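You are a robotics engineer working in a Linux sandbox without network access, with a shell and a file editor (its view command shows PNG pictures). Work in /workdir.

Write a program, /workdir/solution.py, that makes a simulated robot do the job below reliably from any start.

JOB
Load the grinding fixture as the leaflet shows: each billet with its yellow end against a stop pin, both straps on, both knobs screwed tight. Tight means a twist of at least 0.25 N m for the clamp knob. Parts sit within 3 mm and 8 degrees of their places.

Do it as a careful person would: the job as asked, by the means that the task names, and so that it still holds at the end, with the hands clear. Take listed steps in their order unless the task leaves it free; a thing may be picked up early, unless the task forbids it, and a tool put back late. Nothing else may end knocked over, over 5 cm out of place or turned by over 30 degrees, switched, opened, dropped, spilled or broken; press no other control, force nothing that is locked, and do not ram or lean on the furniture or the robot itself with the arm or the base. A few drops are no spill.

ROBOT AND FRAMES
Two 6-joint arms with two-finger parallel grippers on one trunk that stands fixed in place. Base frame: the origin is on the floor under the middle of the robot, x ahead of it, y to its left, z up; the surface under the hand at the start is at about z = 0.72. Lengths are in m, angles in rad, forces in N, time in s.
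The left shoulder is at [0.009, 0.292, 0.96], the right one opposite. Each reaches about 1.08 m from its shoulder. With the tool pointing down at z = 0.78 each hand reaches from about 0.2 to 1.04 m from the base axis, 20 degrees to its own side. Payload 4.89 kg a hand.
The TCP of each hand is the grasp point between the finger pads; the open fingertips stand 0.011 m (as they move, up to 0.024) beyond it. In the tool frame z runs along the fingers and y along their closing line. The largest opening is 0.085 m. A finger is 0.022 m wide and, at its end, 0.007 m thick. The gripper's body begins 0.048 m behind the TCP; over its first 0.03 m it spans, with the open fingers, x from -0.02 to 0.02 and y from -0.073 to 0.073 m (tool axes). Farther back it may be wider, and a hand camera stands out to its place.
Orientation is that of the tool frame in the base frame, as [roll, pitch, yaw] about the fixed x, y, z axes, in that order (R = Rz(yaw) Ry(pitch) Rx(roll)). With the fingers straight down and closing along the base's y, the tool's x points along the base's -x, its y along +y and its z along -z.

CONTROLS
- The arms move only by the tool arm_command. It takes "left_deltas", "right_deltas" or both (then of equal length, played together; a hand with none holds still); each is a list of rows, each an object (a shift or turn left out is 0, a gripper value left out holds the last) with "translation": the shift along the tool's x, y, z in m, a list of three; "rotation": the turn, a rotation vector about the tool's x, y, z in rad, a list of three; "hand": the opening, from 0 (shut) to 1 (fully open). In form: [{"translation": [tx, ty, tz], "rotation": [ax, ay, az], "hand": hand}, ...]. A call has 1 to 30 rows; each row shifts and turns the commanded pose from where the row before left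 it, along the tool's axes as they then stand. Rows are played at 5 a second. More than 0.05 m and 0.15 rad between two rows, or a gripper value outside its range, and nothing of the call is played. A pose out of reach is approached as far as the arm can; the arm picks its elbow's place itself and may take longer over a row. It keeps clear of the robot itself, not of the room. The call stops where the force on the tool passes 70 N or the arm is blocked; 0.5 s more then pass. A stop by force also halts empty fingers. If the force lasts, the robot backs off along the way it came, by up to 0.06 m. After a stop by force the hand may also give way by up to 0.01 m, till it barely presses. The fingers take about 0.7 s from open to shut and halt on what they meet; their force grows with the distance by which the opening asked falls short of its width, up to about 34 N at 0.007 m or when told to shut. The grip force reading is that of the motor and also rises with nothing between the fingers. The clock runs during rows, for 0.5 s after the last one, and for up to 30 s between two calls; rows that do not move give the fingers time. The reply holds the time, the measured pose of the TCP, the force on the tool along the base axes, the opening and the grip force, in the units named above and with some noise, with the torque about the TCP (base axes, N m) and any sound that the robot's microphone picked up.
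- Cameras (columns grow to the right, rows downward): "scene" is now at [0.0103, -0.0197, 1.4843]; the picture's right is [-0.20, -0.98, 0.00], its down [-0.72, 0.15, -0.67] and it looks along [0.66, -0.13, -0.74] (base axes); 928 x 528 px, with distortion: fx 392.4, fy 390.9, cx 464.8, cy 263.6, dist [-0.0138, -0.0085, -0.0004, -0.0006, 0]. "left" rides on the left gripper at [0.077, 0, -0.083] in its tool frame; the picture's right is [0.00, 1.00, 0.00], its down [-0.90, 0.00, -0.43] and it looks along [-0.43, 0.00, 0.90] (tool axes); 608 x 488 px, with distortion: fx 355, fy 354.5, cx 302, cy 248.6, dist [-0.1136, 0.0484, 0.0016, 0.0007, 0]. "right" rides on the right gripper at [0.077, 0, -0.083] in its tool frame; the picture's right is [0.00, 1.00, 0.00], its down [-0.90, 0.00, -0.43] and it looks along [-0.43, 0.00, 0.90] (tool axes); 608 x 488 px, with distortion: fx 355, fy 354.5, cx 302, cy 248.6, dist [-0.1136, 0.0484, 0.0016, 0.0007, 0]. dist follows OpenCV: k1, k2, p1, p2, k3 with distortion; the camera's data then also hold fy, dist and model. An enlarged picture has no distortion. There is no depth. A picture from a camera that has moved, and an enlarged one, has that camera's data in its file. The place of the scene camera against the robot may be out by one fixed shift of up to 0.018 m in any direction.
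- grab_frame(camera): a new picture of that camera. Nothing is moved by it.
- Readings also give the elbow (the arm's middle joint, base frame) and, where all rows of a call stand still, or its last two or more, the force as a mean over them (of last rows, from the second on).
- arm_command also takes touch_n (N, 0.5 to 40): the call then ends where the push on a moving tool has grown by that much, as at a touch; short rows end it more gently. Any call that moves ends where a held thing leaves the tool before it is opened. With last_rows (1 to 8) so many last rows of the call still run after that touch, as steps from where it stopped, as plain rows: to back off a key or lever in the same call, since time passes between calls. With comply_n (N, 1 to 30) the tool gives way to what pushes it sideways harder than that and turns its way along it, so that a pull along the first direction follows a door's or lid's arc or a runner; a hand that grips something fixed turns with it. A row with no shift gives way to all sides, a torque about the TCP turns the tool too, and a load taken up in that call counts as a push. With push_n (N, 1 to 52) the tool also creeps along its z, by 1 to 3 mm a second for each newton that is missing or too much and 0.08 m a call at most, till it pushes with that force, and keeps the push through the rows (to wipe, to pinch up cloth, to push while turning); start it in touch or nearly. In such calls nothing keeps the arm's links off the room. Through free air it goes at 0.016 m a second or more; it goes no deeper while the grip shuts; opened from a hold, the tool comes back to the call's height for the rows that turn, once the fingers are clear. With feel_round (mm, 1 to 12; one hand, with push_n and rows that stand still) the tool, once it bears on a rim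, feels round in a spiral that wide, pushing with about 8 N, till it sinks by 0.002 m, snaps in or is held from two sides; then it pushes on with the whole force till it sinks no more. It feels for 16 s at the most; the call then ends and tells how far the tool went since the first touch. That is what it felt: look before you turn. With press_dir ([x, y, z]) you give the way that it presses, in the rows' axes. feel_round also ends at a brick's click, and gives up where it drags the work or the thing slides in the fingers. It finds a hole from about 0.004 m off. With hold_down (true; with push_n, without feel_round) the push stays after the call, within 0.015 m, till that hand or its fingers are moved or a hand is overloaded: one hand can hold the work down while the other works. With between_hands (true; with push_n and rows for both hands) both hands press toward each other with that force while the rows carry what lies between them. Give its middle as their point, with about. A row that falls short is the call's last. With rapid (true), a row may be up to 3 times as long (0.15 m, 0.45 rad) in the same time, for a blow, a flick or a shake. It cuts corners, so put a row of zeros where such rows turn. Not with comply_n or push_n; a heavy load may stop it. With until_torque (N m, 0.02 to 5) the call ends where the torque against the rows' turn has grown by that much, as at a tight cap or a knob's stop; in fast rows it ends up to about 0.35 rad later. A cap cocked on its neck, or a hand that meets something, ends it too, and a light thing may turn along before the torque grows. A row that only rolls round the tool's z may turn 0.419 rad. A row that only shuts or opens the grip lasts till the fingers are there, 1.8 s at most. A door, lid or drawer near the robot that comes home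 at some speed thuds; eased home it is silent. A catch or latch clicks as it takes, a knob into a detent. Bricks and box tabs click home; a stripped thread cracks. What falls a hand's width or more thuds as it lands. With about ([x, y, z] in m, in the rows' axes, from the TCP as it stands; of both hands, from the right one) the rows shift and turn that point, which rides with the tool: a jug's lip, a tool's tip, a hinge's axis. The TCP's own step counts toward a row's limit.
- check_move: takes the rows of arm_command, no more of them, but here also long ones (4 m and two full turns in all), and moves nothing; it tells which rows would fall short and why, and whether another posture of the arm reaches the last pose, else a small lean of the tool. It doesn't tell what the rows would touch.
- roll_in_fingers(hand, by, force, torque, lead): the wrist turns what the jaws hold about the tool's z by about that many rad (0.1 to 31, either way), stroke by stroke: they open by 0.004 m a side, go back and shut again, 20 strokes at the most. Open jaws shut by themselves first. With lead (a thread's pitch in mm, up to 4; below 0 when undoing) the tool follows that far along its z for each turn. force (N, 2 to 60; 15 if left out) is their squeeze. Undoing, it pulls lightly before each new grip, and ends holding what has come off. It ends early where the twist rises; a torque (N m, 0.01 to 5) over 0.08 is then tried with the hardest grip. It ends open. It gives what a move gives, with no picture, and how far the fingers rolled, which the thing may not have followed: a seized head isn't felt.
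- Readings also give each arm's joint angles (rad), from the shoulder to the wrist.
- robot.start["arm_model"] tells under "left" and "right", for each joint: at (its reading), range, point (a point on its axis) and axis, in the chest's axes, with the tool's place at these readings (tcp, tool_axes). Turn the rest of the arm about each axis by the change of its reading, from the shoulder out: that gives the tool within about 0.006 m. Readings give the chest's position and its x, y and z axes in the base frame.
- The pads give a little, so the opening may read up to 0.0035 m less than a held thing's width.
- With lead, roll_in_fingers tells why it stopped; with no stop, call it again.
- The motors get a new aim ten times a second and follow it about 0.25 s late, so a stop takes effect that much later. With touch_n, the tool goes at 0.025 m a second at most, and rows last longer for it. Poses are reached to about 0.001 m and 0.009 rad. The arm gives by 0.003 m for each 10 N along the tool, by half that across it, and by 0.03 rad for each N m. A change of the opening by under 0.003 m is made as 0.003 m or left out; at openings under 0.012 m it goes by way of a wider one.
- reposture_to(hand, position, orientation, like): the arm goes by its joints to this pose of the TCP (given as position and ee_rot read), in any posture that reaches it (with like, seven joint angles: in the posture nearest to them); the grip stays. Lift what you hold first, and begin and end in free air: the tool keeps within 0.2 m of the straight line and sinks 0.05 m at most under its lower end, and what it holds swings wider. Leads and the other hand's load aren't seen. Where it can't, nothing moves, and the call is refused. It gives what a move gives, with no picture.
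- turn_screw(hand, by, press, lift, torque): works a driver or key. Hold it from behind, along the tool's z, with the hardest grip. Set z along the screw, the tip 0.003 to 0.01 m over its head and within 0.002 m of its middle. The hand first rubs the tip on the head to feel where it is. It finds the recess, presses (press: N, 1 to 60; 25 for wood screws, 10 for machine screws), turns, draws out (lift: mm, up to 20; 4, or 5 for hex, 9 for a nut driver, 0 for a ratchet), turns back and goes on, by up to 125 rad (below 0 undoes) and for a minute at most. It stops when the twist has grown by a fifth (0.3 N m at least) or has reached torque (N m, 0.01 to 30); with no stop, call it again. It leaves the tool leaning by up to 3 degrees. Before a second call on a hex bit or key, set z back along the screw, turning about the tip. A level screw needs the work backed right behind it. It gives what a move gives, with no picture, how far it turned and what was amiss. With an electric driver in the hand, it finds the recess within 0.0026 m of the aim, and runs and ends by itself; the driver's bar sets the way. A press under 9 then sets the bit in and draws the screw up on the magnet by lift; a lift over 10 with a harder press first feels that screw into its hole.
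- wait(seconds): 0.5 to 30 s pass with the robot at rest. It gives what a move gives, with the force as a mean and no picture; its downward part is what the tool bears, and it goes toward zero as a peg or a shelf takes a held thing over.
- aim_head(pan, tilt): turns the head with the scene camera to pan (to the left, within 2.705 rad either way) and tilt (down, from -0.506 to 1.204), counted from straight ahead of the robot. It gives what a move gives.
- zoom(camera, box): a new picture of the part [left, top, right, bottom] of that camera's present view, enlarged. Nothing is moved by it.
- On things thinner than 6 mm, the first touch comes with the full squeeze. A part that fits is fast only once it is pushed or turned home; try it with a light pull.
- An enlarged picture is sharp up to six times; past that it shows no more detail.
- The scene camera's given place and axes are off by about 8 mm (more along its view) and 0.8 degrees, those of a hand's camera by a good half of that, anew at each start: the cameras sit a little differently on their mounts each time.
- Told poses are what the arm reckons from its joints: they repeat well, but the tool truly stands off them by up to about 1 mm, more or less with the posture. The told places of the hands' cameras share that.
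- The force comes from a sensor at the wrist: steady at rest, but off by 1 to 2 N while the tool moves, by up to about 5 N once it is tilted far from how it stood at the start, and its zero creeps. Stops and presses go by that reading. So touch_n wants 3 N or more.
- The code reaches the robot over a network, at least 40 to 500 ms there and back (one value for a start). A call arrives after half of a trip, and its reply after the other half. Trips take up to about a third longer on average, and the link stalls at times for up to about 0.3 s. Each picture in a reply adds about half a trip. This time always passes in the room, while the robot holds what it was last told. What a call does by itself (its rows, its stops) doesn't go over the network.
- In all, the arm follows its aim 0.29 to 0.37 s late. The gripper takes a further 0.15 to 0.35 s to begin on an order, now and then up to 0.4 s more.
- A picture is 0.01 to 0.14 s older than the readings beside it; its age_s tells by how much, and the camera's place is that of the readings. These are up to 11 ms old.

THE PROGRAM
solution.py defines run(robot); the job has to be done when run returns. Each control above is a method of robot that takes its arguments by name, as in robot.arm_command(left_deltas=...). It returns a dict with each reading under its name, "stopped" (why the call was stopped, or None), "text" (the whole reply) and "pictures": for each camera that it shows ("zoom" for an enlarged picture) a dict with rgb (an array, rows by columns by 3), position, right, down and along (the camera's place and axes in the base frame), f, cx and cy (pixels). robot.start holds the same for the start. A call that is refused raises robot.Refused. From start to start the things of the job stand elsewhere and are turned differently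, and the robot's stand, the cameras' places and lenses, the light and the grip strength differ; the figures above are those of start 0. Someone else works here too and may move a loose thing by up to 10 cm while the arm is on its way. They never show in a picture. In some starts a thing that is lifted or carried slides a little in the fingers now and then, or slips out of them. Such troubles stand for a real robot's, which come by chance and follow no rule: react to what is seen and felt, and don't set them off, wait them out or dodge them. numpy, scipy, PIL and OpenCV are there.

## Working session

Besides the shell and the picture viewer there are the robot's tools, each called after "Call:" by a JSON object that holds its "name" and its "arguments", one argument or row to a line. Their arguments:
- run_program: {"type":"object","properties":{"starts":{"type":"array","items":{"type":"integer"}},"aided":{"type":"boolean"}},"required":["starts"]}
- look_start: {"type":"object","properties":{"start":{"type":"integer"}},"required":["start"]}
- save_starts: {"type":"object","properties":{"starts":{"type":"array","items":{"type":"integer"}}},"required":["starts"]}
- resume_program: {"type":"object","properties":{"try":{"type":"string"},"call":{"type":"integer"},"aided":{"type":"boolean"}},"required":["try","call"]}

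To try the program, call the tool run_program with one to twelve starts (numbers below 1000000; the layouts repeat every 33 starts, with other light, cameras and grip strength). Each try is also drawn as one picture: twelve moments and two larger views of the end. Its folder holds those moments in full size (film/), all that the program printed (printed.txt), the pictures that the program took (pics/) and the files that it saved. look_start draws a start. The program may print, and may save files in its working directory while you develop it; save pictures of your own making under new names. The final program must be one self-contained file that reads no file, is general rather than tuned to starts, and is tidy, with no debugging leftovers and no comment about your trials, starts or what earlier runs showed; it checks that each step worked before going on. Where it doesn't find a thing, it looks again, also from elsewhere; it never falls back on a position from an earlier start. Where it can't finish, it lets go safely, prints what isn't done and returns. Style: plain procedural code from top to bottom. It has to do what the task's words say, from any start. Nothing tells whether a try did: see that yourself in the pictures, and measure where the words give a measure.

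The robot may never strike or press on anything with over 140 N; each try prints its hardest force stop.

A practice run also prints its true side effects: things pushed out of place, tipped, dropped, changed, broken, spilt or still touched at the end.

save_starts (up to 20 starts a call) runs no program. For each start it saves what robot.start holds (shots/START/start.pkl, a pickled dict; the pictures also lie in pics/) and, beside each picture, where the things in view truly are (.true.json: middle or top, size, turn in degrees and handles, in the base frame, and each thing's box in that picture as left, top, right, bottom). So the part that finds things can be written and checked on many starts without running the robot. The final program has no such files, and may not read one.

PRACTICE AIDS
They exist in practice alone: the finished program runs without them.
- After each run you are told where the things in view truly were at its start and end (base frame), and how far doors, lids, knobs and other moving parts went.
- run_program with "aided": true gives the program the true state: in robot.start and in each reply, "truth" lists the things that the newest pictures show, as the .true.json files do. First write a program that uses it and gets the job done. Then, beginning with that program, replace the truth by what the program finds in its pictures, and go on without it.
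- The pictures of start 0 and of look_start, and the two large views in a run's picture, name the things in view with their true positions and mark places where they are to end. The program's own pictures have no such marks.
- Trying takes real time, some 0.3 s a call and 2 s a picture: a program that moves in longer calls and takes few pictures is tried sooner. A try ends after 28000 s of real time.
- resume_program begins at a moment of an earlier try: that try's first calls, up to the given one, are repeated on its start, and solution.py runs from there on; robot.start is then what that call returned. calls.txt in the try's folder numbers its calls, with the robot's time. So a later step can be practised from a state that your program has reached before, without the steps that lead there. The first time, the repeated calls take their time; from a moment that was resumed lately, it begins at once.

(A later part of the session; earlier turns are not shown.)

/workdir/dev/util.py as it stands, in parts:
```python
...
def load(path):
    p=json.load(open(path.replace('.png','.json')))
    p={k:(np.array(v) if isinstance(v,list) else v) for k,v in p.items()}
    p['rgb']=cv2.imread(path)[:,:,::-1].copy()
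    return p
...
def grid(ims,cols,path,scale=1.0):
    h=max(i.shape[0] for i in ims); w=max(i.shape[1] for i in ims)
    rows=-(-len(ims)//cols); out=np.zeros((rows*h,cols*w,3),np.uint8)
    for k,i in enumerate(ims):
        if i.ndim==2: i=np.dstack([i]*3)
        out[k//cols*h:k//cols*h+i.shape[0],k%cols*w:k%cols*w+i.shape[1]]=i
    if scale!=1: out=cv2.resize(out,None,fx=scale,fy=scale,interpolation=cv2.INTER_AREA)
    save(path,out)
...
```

```bash
cd /workdir/dev; cat util.py; cat ex_lib.py; cat t_fix.py; cat geo.py
```

```text
import json,glob,pickle,numpy as np,cv2
def load(path):
    p=json.load(open(path.replace('.png','.json')))
    p={k:(np.array(v) if isinstance(v,list) else v) for k,v in p.items()}
    p['rgb']=cv2.imread(path)[:,:,::-1].copy()
    return p
def save(path,rgb): cv2.imwrite(path,np.ascontiguousarray(rgb[:,:,::-1]))
def grid(ims,cols,path,scale=1.0):
    h=max(i.shape[0] for i in ims); w=max(i.shape[1] for i in ims)
    rows=-(-len(ims)//cols); out=np.zeros((rows*h,cols*w,3),np.uint8)
    for k,i in enumerate(ims):
        if i.ndim==2: i=np.dstack([i]*3)
        out[k//cols*h:k//cols*h+i.shape[0],k%cols*w:k%cols*w+i.shape[1]]=i
    if scale!=1: out=cv2.resize(out,None,fx=scale,fy=scale,interpolation=cv2.INTER_AREA)
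    save(path,out)
def ray(p,u,v):
    K=np.array([[p['f'],0,p['cx']],[0,p.get('fy',p['f']),p['cy']],[0,0,1]])
    n=cv2.undistortPoints(np.array([[[u,v]]],float),K,np.array(p.get('dist',np.zeros(5)),float)).ravel()
    return n[0]*p['right']+n[1]*p['down']+p['along']
def onz(p,u,v,z):
    d=ray(p,u,v); return p['position']+d*(z-p['position'][2])/d[2]
import numpy as np, cv2, pickle, time
from scipy.spatial.transform import Rotation as Rot
def tool(yaw,tilt=0.0):
    return Rot.from_euler('z',yaw).as_matrix()@np.diag([1.,-1,-1])@Rot.from_euler('y',tilt).as_matrix()
class S: cmd={}
def pose(arm):
    return np.array(S.r[arm+'_position']),Rot.from_euler('xyz',S.r[arm+'_ee_rot']).as_matrix()
def rep(arm,tag=''):
    print(tag,arm,'t',S.r['time_s'],'p',S.r[arm+'_position'],'F',S.r[arm+'_ft_force'],'M',S.r[arm+'_ft_torque'],'w',S.r[arm+'_width'],S.r[arm+'_gripper_force'],(S.r['stopped'] or '')[:150],[l for l in S.r['text'].split('\n') if not l.startswith(('left','right','chest','head','time','stopped'))])
def go(arm,p,R=None,hand=None,step=0.04,quiet=False,**kw):
    p0,R0=S.cmd.get(arm) or pose(arm); p=np.array(p,float)
    if np.linalg.norm(p0-pose(arm)[0])>0.0012 and np.linalg.norm(S.r[arm+'_ft_force'])<4: p0,R0=pose(arm)
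    if R is None:R=R0
    w=Rot.from_matrix(R0.T@R).as_rotvec()
    n=int(max(np.linalg.norm(p-p0)/step,np.linalg.norm(w)/0.14))+1
    rows=[]
    for k in range(n):
        Rk=R0@Rot.from_rotvec(w*k/n).as_matrix()
        row=dict(translation=(Rk.T@(p-p0)/n).tolist(),rotation=(w/n).tolist())
        if hand is not None: row['hand']=hand
        rows.append(row)
    for k in range(0,n,30):
        S.r=S.robot.arm_command(**{arm+'_deltas':rows[k:k+30]},**kw)
        if S.r['stopped']: break
    q,Q=pose(arm)
    S.cmd[arm]=None if S.r['stopped'] or 'push_n' in kw or 'comply_n' in kw else (p,R)
    if not quiet: rep(arm,'err %s %s'%(((q-p)*1000).round(1),(Rot.from_matrix(Q@R.T).as_rotvec()*1000).round(0)))
    return S.r
def grip(arm,w):
    S.r=S.robot.arm_command(**{arm+'_deltas':[dict(hand=min(1,w/0.085))]}); rep(arm,'grip')

FO=np.array([0.77365,-0.12158,0]); FY=-2.3538
EX=np.array([np.cos(FY),np.sin(FY),0]); EY=np.array([-np.sin(FY),np.cos(FY),0]); Z=np.array([0,0,1.])
def fx(x,y,z): return FO+EX*x+EY*y+Z*z
def truth(name,r=None,show=True):
    r=r or S.robot.grab_frame(camera='scene'); out=[]
    for t in r['truth']:
        if name in t['name']:
            out.append(t); d=np.array(t['centre'])-FO
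            if show: print('   ',t['name'],t['centre'],'fix',round(d@EX,4),round(d@EY,4),'yaw',t['yaw'],'tilt',t['tilt'],{k:v for k,v in t.items() if k not in('name','centre','yaw','tilt','size','foot_top_z','box')})
    return out
def kin(s,p,R):
    b=np.array([0.06,s*0.42,0.96]); z=R[:,2]; w=p-0.242*z; d=w-b
    phi=np.arctan2(d[1],d[0])+s*np.arcsin(0.134/np.hypot(d[0],d[1]))
    n=np.array([-np.sin(phi),np.cos(phi),0]); e=np.cross(z,n); e/=np.linalg.norm(e)
    p5=w-0.1*e; p4=p5+s*0.127*n
    return np.linalg.norm(p4-b),np.arctan2(np.cross(e,-R[:,0])@z,e@-R[:,0])
def turnto(arm,p,yaw):
    p0,R0=pose(arm); y0=np.arctan2(R0[1,0],R0[0,0]); s=1 if arm=='left' else -1
    j0=kin(s,p0,tool(y0))[1]; j1=kin(s,np.array(p),tool(yaw))[1]
    d=(yaw-y0+np.pi)%(2*np.pi)-np.pi
    d=min((d,d+2*np.pi,d-2*np.pi),key=lambda d:abs(d+(j1-j0)))
    if abs(d)>2.5: go(arm,(p0+p)/2,tool(y0+d/2),quiet=True)
    go(arm,p,tool(yaw),quiet=True)
import sys,time; sys.path.insert(0,'/workdir/dev')
import util,pickle,json
exec(open('/workdir/dev/p1_base.py').read())
def undist(p):
    K=np.array([[p['f'],0,p['cx']],[0,p['fy'],p['cy']],[0,0,1]]); K2=K.copy(); K2[1,1]=p['f']
    q=dict(p); q['rgb']=cv2.undistort(p['rgb'],K,p['dist'],None,K2); return q
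ims=[];out={}
for s in range(20):
    d=pickle.load(open(f'/workdir/shots/{s}/start.pkl','rb')); S.mount={'scene':np.zeros(6)}
    v=view_of('scene',undist(d['pictures']['scene'])); t=time.time()
    F,sc=seek_fixture(v,[0.75,0.0],0.5,np.radians(np.arange(-165,-14,3)))
    F2,m,share=fit_fixture([v],[F],[0.03,0.03,0.0005,0.1]); S.mount['scene']=m
    LEAF=np.array([(-0.21,0,0),(0.21,0,0),(0.21,0.138,0.265),(-0.21,0.138,0.265)])
    L=seek_bright_face(v,LEAF,F2@frame([0,0.18,0]),(0.12,0.08,0.25))
    RACK=np.array([(-0.088,-0.016,0.016),(0.088,-0.016,0.016),(0.088,0.016,0.016),(-0.088,0.016,0.016)])
    K=seek_bright_face(v,RACK,F2@frame([0.26,0.08,0]),(0.08,0.08,0.0))
    rel=lambda P:(np.round((inverse(F2)@P)[:2,3],3),round(np.degrees(yaw_of(inverse(F2)@P))))
    print(s,F2[:2,3].round(3),round(np.degrees(yaw_of(F2)),1),'score %.2f share %.2f'%(sc,share),'leaf',*rel(L),'rack',*rel(K),'%.1fs'%(time.time()-t))
    out[s]=(F2,m,L,K)
    gx,gy=np.meshgrid(np.arange(-0.65,0.6,0.003),np.arange(0.45,-0.35,-0.003))
    im=v.rgb.copy()
    for P,f in((L,LEAF),(K,RACK)): cv2.polylines(im,[project(v,apply(P,f)).round().astype('i4')],True,(255,0,0))
    for u in project(v,apply(F2,fixture_edges()[0])): im[int(u[1]+.5),int(u[0]+.5)]=(0,255,0)
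    u=project(v,apply(F2,np.dstack([gx,gy,0*gx]))).astype('f4')
    im=cv2.remap(im,u[...,0],u[...,1],cv2.INTER_LINEAR)
    cv2.rectangle(im,(50,30),(390,256),(0,255,255))
    ims.append(im)
pickle.dump(out,open('/workdir/dev/fix.pkl','wb'))
util.grid(ims,4,'/tmp/a.png')
import sys; sys.path.insert(0,'/workdir/dev')
from util import *
from scipy.optimize import least_squares
from scipy.spatial.transform import Rotation as Rot
from scipy.ndimage import map_coordinates, gaussian_filter
log=pickle.load(open('runs/004_start0/log.pkl','rb'))
P=[p for _,p in log]+[load(f'runs/003_start0/pics/{k:03d}_zoom.png') for k in (7,8,13,14,19,20,25,26)]
for (p,R),c in log[:3]: print(R.T@(c['position']-p),(R.T@np.array([c['right'],c['down'],c['along']]).T).round(4).ravel())
def proj(p,x,W):
    A=np.array([p['right'],p['down'],p['along']]).T
    c,A=p['position']+A@x[:3],A@Rot.from_rotvec(x[3:6]).as_matrix()
    q=(W-c)@A; a=q[...,0]/q[...,2]; b=q[...,1]/q[...,2]
    k1,k2,p1,p2,k3=p.get('dist',np.zeros(5)); r=a*a+b*b; g=1+r*(k1+r*(k2+r*k3))
    return np.stack([p['cx']+p['f']*(a*g+2*p1*a*b+p2*(r+2*a*a)),p['cy']+p.get('fy',p['f'])*(b*g+p1*(r+2*b*b)+2*p2*a*b)],-1)
names='x y yaw z h1 h2 hy hr sx sz sr L back front'.split()
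def model(g):
    x,y,yaw,z,h1,h2,hy,hr,sx,sz,sr,L,back,front=g
    t=np.linspace(0,2*np.pi,24,endpoint=False); n=np.c_[np.cos(t),np.sin(t),0*t]
    Q=[];N=[];S=[]
    for hx in (-h2,-h1,h1,h2): Q.append([hx,hy,z]+hr*n);N.append(n);S+=[1]*24
    for hx in (-sx,sx): Q.append([hx,0,sz]+sr*n);N.append(n);S+=[-1]*24
    s=np.linspace(-.95,.95,24)
    Q.append(np.c_[s*L,0*s+back,0*s+z]);N.append(np.tile([0,1,0],(24,1)));S+=[0]*24
    Q.append(np.c_[s*L,0*s+front,0*s+z]);N.append(np.tile([0,-1,0],(24,1)));S+=[-1]*24
    for k in(-1,1):
        Q.append(np.c_[0*s+k*L,(back+front)/2+s*(back-front)/2,0*s+z]);N.append(np.tile([k,0,0],(24,1)));S+=[0]*24
    R=Rot.from_euler('z',yaw).as_matrix()
    return np.vstack(Q)@R.T+[x,y,0],np.vstack(N)@R.T,np.array(S)
g=np.array([0.7735,-0.1219,np.radians(-135),0.74,0.033,0.095,0.034,0.0065,0.064,0.80,0.0045,0.13,0.063,-0.028])
x=np.r_[np.zeros(6),g]
G=[gaussian_filter(p['rgb'].mean(2),0.6) for p in P]
for rng in (0.005,0.004,0.003,0.002,0.001,0.001,0.0008):
    Q,N,S=model(x[6:]);M=[]
    for p,gr in zip(P,G):
        u=proj(p,x,Q); T=np.cross([0,0,1],N); t=proj(p,x,Q+1e-4*T)-u; n=np.c_[t[:,1],-t[:,0]]; n/=np.linalg.norm(n,axis=1)[:,None]
        n*=np.sign(((proj(p,x,Q+1e-4*N)-u)*n).sum(1))[:,None]
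        r=max(2,rng*p['f']/0.25); s=np.arange(-r,r+.01,0.1)
        pts=u[:,None]+s[None,:,None]*n[:,None]
        f=lambda d:map_coordinates(gr,[(pts+d*n[:,None])[...,1],(pts+d*n[:,None])[...,0]],order=3,mode='nearest')
        d=f(0.5)-f(-0.5); d=np.where(S[:,None]==0,abs(d),d*S[:,None])
        k=d.argmax(1); ok=(d.max(1)>6)&(k>0)&(k<len(s)-1)&(u[:,0]>5)&(u[:,1]>5)&(u[:,0]<600)&(u[:,1]<480)
        M.append((ok,(u+s[k,None]*n)[ok],n[ok]))
    def res(x):
        Q=model(x[6:])[0]
        return np.concatenate([((proj(p,x,Q[ok])-u)*n).sum(1) for p,(ok,u,n) in zip(P,M)]+[x[:3]/0.004,x[3:6]/0.008])
    s=least_squares(res,x,loss='cauchy',f_scale=max(0.5,rng*500),x_scale=1e-3); x=s.x
    print(len(s.fun),np.median(abs(s.fun)).round(3),x[:6].round(4),dict(zip(names,(x[6:]*1000).round(2).tolist())))
for p,(ok,u,n) in zip(P,M):
    r=((proj(p,x,model(x[6:])[0][ok])-u)*n).sum(1); print(len(r),np.median(abs(r)).round(2),np.linalg.lstsq(n[abs(r)<2],r[abs(r)<2],rcond=None)[0].round(2))
R=Rot.from_euler('z',x[8]).as_matrix(); ims=[]
for z in (x[9]+0.008,):
  gx,gy=np.meshgrid(np.arange(-160,160,0.2)/1000,np.arange(70,-40,-0.2)/1000)
  W=np.dstack([gx,gy,gx*0+z])@R.T+[x[6],x[7],0]
  out=np.zeros(gx.shape+(3,),np.uint8)
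  for p in P[12:14]:
    u=proj(p,x,W).astype('f4'); out=np.maximum(out,cv2.remap(p['rgb'],u[...,0],u[...,1],cv2.INTER_LINEAR))
  for t in range(-150,151,10): cv2.line(out,(int((t+160)*5),0),(int((t+160)*5),15 if t%50 else 550),(255,0,0),1)
  for t in range(-30,61,10): cv2.line(out,(0,(70-t)*5),(15 if t else 1600,(70-t)*5),(255,0,0),1)
  ims.append(out)
grid(ims,1,'/tmp/b.png')
```

```bash
cd /workdir; python dev/t_fix.py; ls shots/6 shots/6/pics; cat shots/6/pics/*scene*.true.json | head -120
```

```text
0 [ 0.766 -0.121] -133.9 score 0.58 share 0.84 leaf [-0.025  0.197] 2 rack [0.261 0.091] 0 1.0s
1 [0.719 0.053] -135.5 score 0.48 share 0.73 leaf [-0.124  0.134] -2 rack [0.259 0.09 ] 1 1.0s
2 [1.179 0.124] -78.4 score 0.33 share 0.38 leaf [-0.105  0.251] 5 rack [0.224 0.096] -1 1.0s
3 [ 0.801 -0.037] -136.5 score 0.46 share 0.68 leaf [-0.124  0.213] 1 rack [0.26  0.089] 0 1.0s
4 [0.804 0.142] -134.3 score 0.59 share 0.83 leaf [0.011 0.155] -5 rack [0.259 0.092] 0 1.0s
5 [0.763 0.029] -134.8 score 0.55 share 0.77 leaf [-0.121  0.215] 5 rack [0.259 0.092] 0 1.0s
6 [ 0.799 -0.019] -134.5 score 0.43 share 0.81 leaf [-0.089  0.219] -1 rack [0.26  0.093] 0 1.0s
7 [0.752 0.062] -89.9 score 0.39 share 0.91 leaf [0.05  0.227] -6 rack [0.261 0.09 ] 0 1.1s
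8 [0.685 0.092] -134.4 score 0.50 share 0.83 leaf [-0.066  0.226] 6 rack [0.264 0.091] 0 1.1s
9 [0.784 0.105] -89.9 score 0.36 share 0.83 leaf [-0.046  0.203] 1 rack [0.26  0.091] -1 1.1s
10 [0.784 0.137] -134.0 score 0.51 share 0.78 leaf [-0.039  0.233] -3 rack [0.259 0.089] 1 1.1s
11 [0.802 0.116] -134.7 score 0.60 share 0.85 leaf [-0.044  0.214] 1 rack [0.259 0.09 ] 1 1.1s
12 [0.788 0.085] -91.1 score 0.45 share 0.86 leaf [-0.013  0.22 ] 2 rack [0.259 0.09 ] 0 1.0s
13 [0.699 0.079] -135.2 score 0.64 share 0.83 leaf [0.056 0.161] 10 rack [0.261 0.091] 0 1.0s
14 [0.771 0.03 ] -133.8 score 0.47 share 0.75 leaf [-0.031  0.208] -10 rack [0.259 0.09 ] 0 1.0s
15 [0.679 0.078] -135.0 score 0.50 share 0.80 leaf [-0.033  0.223] 2 rack [0.261 0.091] 1 1.0s
16 [0.772 0.096] -91.8 score 0.45 share 0.82 leaf [0.112 0.203] -2 rack [0.259 0.09 ] 1 1.0s
17 [0.752 0.032] -134.4 score 0.41 share 0.79 leaf [-0.059  0.202] -7 rack [0.261 0.091] 1 1.1s
18 [0.791 0.024] -136.5 score 0.56 share 0.84 leaf [-0.103  0.239] -3 rack [0.259 0.09 ] 0 1.1s
19 [0.825 0.114] -134.5 score 0.54 share 0.81 leaf [0.073 0.247] -1 rack [0.258 0.09 ] 1 1.1s
shots/6:
pics
start.pkl

shots/6/pics:
000_left.json
000_left.png
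000_left.true.json
000_right.json
000_right.png
000_right.true.json
000_scene.json
000_scene.png
000_scene.true.json
{"time_s": 0.0, "things": [{"name": "stop pin", "centre": [0.817, -0.181, 0.726], "size": [0.012, 0.012, 0.042], "yaw": 11.0, "tilt": 90, "foot_top_z": [0.718, 0.734], "box": [484, 221, 497, 228]}, {"name": "short billet", "centre": [0.95, 0.323, 0.736], "size": [0.033, 0.07, 0.033], "yaw": -128.0, "tilt": 0, "foot_top_z": [0.72, 0.753]}, {"name": "stop pin", "centre": [0.674, -0.242, 0.741], "size": [0.012, 0.012, 0.042], "yaw": 99.0, "tilt": 0, "foot_top_z": [0.72, 0.762], "box": [519, 247, 524, 260]}, {"name": "short billet", "centre": [0.812, 0.146, 0.736], "size": [0.033, 0.07, 0.033], "yaw": -134.0, "tilt": 0, "foot_top_z": [0.72, 0.753], "box": [367, 221, 394, 246]}, {"name": "stop pin", "centre": [0.673, -0.279, 0.745], "size": [0.012, 0.012, 0.042], "yaw": -135.0, "tilt": 0, "foot_top_z": [0.724, 0.766], "box": [532, 245, 538, 256]}, {"name": "short billet", "centre": [1.047, 0.252, 0.736], "size": [0.033, 0.07, 0.033], "yaw": 73.0, "tilt": 0, "foot_top_z": [0.72, 0.753]}, {"name": "stop pin", "centre": [0.724, -0.347, 0.741], "size": [0.012, 0.012, 0.042], "yaw": -59.0, "tilt": 0, "foot_top_z": [0.72, 0.762], "box": [550, 231, 557, 244]}, {"name": "short billet", "centre": [1.041, 0.129, 0.736], "size": [0.033, 0.07, 0.033], "yaw": -127.0, "tilt": 0, "foot_top_z": [0.72, 0.753], "box": [381, 176, 399, 196]}, {"name": "clamp strap", "centre": [0.627, -0.026, 0.73], "size": [0.094, 0.026, 0.02], "yaw": -125.0, "tilt": 0, "foot_top_z": [0.72, 0.74], "box": [427, 265, 463, 287]}, {"name": "clamp strap", "centre": [0.596, -0.197, 0.73], "size": [0.094, 0.026, 0.02], "yaw": -162.0, "tilt": 0, "foot_top_z": [0.72, 0.74], "box": [498, 264, 524, 294]}, {"name":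 "clamp knob", "centre": [0.565, 0.011, 0.733], "size": [0.041, 0.041, 0.026], "yaw": -41.0, "tilt": 0, "foot_top_z": [0.72, 0.746], "box": [424, 287, 440, 302]}, {"name": "clamp knob", "centre": [0.468, -0.169, 0.733], "size": [0.041, 0.041, 0.026], "yaw": -56.0, "tilt": 0, "foot_top_z": [0.72, 0.746], "box": [502, 311, 520, 327]}]}
```

View /tmp/a.png

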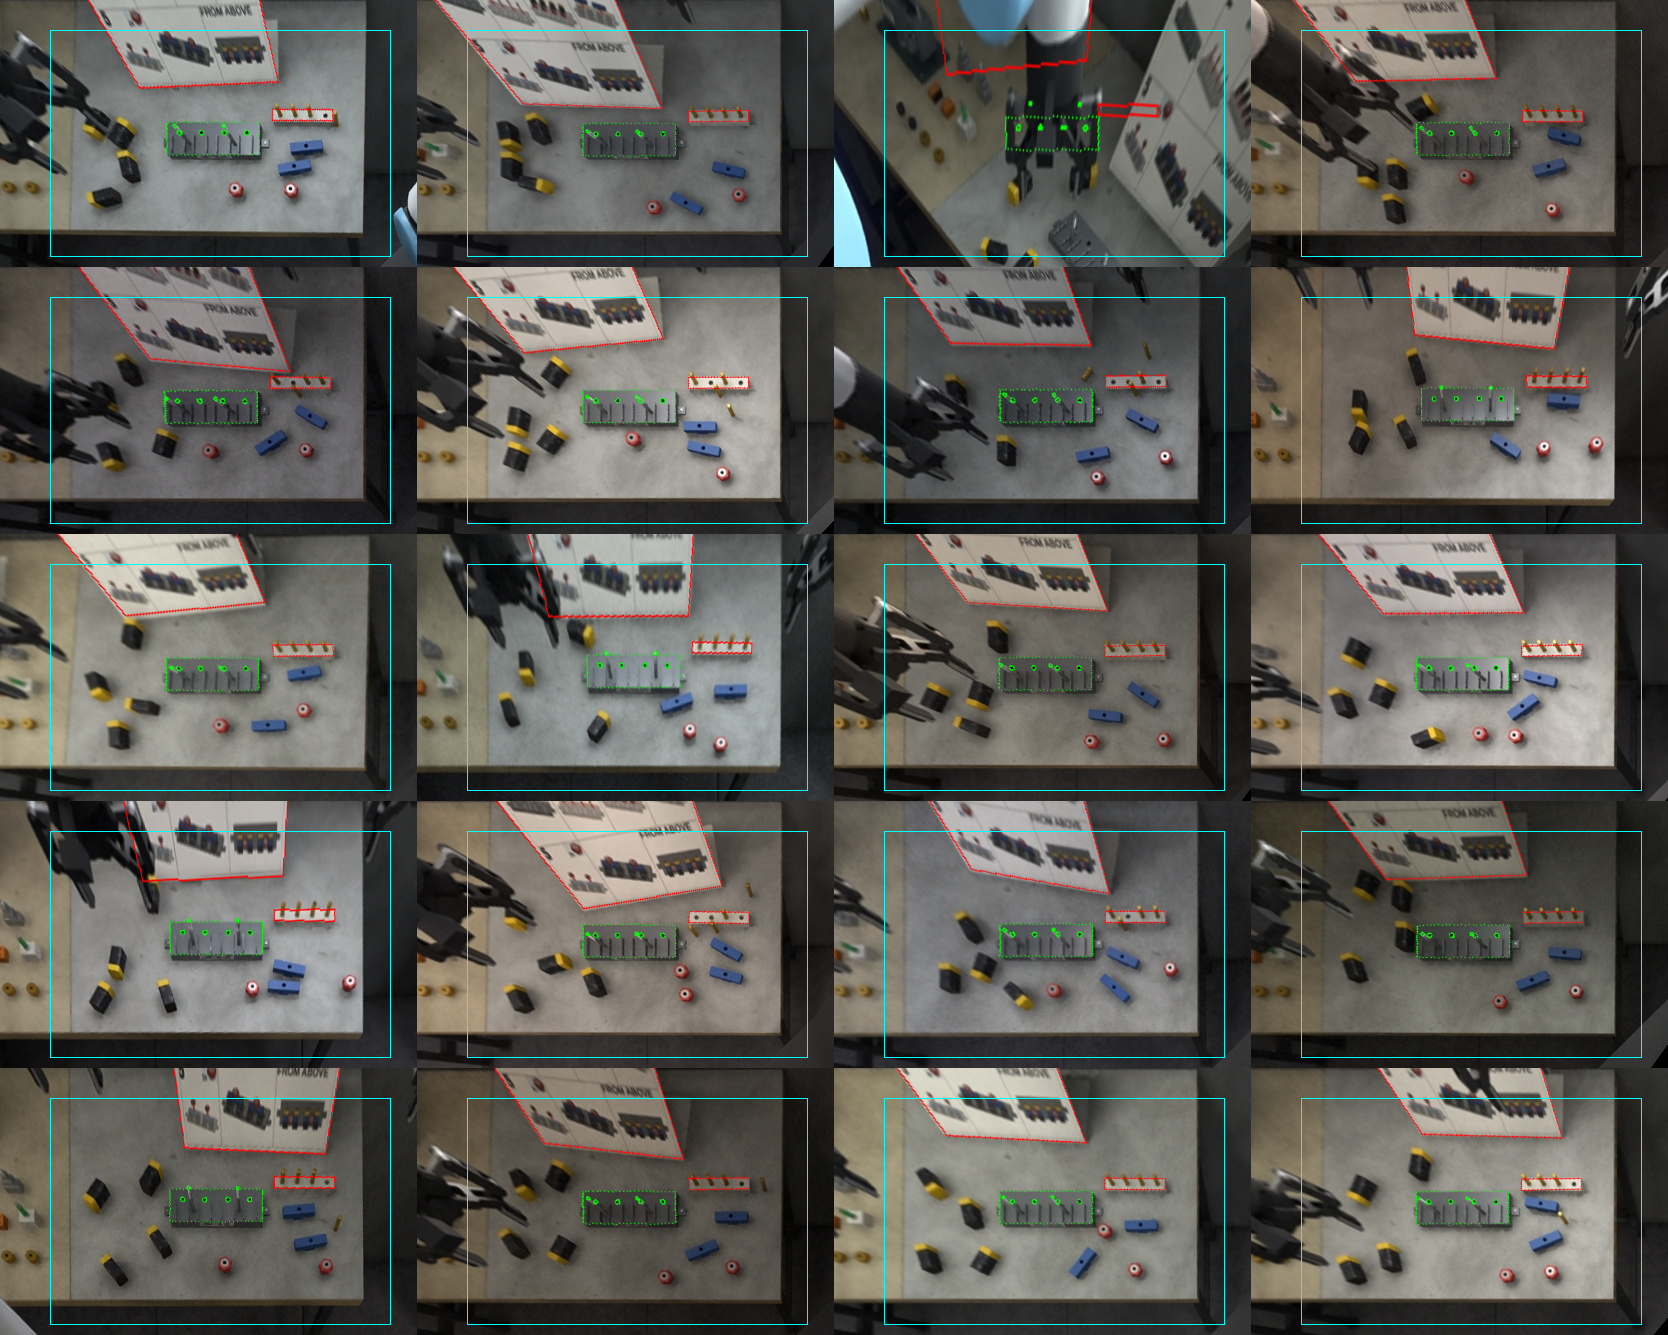

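```bash
cd /workdir; ls runs/009_start0/pics runs/008_start0/pics runs/007_start0/pics runs/006_start0/pics | grep -v json | tr '\n' ' '; python - <<'E'
import sys; sys.path.insert(0,'dev')
import util,glob,pickle,numpy as np
ims=[util.load(p)['rgb'] for p in sorted(glob.glob('runs/009_start0/pics/*zoom.png'))[:6]+sorted(glob.glob('runs/008_start0/pics/*zoom.png'))[:3]+sorted(glob.glob('runs/006_start0/pics/*zoom.png'))[:3]]
print([i.shape for i in ims])
util.grid([i[:488,:608] for i in ims],3,'/tmp/a.png')
for s in range(20):
    d=pickle.load(open(f'shots/{s}/start.pkl','rb'))
    print(s,d['chest position'],d['head pan, tilt'],d['left_position'],d['right_position'],d['left_joint angles'][-1],d['right_joint angles'][-1],d['pictures']['scene']['rgb'].shape,round(d['pictures']['scene']['f']),round(d['pictures']['left']['f']))
print(d.keys())
E
```

```text
runs/006_start0/pics: 000_left.png 000_right.png 000_scene.png 005_zoom.png 014_zoom.png 023_zoom.png 032_zoom.png 040_zoom.png 049_zoom.png 058_zoom.png 067_zoom.png 075_zoom.png 077_scene.png  runs/007_start0/pics: 078_scene.png 082_zoom.png 088_left.png 091_left.png 098_left.png 102_zoom.png 108_left.png 111_left.png 119_left.png 125_left.png 129_zoom.png 131_left.png 138_left.png 143_left.png 148_zoom.png 150_left.png 157_left.png  runs/008_start0/pics: 159_left.png 162_zoom.png 179_zoom.png 197_zoom.png 205_zoom.png 211_right.png 214_zoom.png 222_zoom.png 228_right.png 230_zoom.png 231_zoom.png  runs/009_start0/pics: 233_zoom.png 247_right.png 251_zoom.png 258_zoom.png 261_right.png 264_right.png 267_right.png 270_right.png 275_zoom.png 282_zoom.png 285_right.png 288_right.png 291_right.png 294_right.png 298_zoom.png [(525, 928, 3), (486, 608, 3), (486, 608, 3), (486, 608, 3), (486, 608, 3), (525, 928, 3), (486, 608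, 3), (486, 608, 3), (486, 608, 3), (486, 608, 3), (486, 608, 3), (486, 608, 3)]
0 [-0.0, 0.0002, 0.9599] [-0.201, 0.831] [0.5553, 0.0781, 1.0906] [0.621, -0.4765, 1.0564] 0.38 -0.34 (528, 928, 3) 392 355
1 [0.0002, 0.0001, 0.9601] [0.143, 0.913] [0.6998, 0.2883, 1.0061] [0.5821, -0.2635, 0.9996] -0.003 0.044 (528, 928, 3) 415 355
2 [0.0, 0.0001, 0.9601] [-0.077, 0.831] [0.6428, 0.0769, 1.0127] [0.5343, -0.3215, 1.0171] 0.333 -0.077 (528, 928, 3) 365 355
3 [0.0001, 0.0, 0.9599] [-0.063, 0.846] [0.5555, 0.0797, 1.0609] [0.6043, -0.4588, 1.0581] 0.377 -0.321 (528, 928, 3) 422 355
4 [-0.0002, -0.0001, 0.9601] [0.021, 0.831] [0.615, 0.2502, 1.0166] [0.5661, -0.2464, 1.0359] 0.065 0.077 (528, 928, 3) 364 355
5 [-0.0001, 0.0001, 0.96] [0.024, 0.867] [0.5451, 0.1332, 1.0928] [0.5802, -0.3134, 1.0277] 0.295 -0.054 (528, 928, 3) 420 355
6 [0.0, 0.0001, 0.9601] [-0.122, 0.855] [0.5412, 0.1488, 1.0329] [0.5277, -0.3321, 1.023] 0.271 -0.098 (528, 928, 3) 370 355
7 [0.0, -0.0, 0.9602] [0.122, 0.838] [0.601, 0.2502, 1.0597] [0.4948, -0.2629, 1.0803] 0.066 0.052 (528, 928, 3) 436 355
8 [-0.0, -0.0001, 0.9601] [-0.017, 0.871] [0.6715, 0.257, 1.0571] [0.5717, -0.1961, 1.0564] 0.047 0.168 (528, 928, 3) 368 355
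9 [-0.0002, -0.0, 0.96] [0.257, 0.866] [0.5362, 0.261, 1.0439] [0.5144, -0.2223, 1.0842] 0.052 0.138 (528, 928, 3) 377 355
10 [-0.0001, 0.0, 0.96] [0.161, 0.885] [0.5241, 0.1968, 1.0975] [0.6064, -0.2817, 1.0703] 0.185 0.007 (528, 928, 3) 454 355
11 [0.0, -0.0001, 0.9599] [0.087, 0.812] [0.5601, 0.3123, 1.099] [0.6237, -0.2744, 1.0154] -0.054 0.019 (528, 928, 3) 390 355
12 [0.0001, 0.0001, 0.9599] [0.065, 0.812] [0.5123, 0.2286, 1.0781] [0.5807, -0.2248, 1.0836] 0.124 0.115 (528, 928, 3) 392 355
13 [-0.0001, 0.0001, 0.9599] [0.014, 0.918] [0.5292, 0.1841, 1.0751] [0.6901, -0.404, 1.0085] 0.209 -0.19 (528, 928, 3) 373 355
14 [0.0001, 0.0, 0.96] [0.058, 0.888] [0.6389, 0.2251, 1.0757] [0.5718, -0.3473, 1.091] 0.105 -0.122 (528, 928, 3) 378 355
15 [0.0001, 0.0002, 0.9599] [0.164, 0.92] [0.5948, 0.2057, 1.0527] [0.6502, -0.3067, 1.0836] 0.147 -0.037 (528, 928, 3) 373 355
16 [-0.0, 0.0, 0.96] [0.161, 0.82] [0.6851, 0.3174, 1.0536] [0.6384, -0.3129, 1.0523] -0.052 -0.047 (528, 928, 3) 449 355
17 [0.0001, 0.0002, 0.9598] [0.002, 0.867] [0.5295, 0.1839, 1.0856] [0.6451, -0.3872, 1.0828] 0.208 -0.175 (528, 928, 3) 377 355
18 [-0.0, -0.0, 0.9599] [0.066, 0.873] [0.6388, 0.2259, 1.0811] [0.5984, -0.331, 1.0543] 0.105 -0.086 (528, 928, 3) 404 355
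19 [0.0002, 0.0002, 0.96] [0.096, 0.817] [0.6578, 0.2537, 1.0226] [0.5367, -0.1627, 1.0915] 0.052 0.244 (528, 928, 3) 439 355
dict_keys(['stopped', 'text', 'time_s', 'left_position', 'left_ee_rot', 'left_ft_force', 'left_ft_torque', 'left_width', 'left_gripper_force', 'left_joint angles', 'left_elbow', 'right_position', 'right_ee_rot', 'right_ft_force', 'right_ft_torque', 'right_width', 'right_gripper_force', 'right_joint angles', 'right_elbow', 'chest position', 'chest axes', 'head pan, tilt', 'pictures', 'arm_model'])
```

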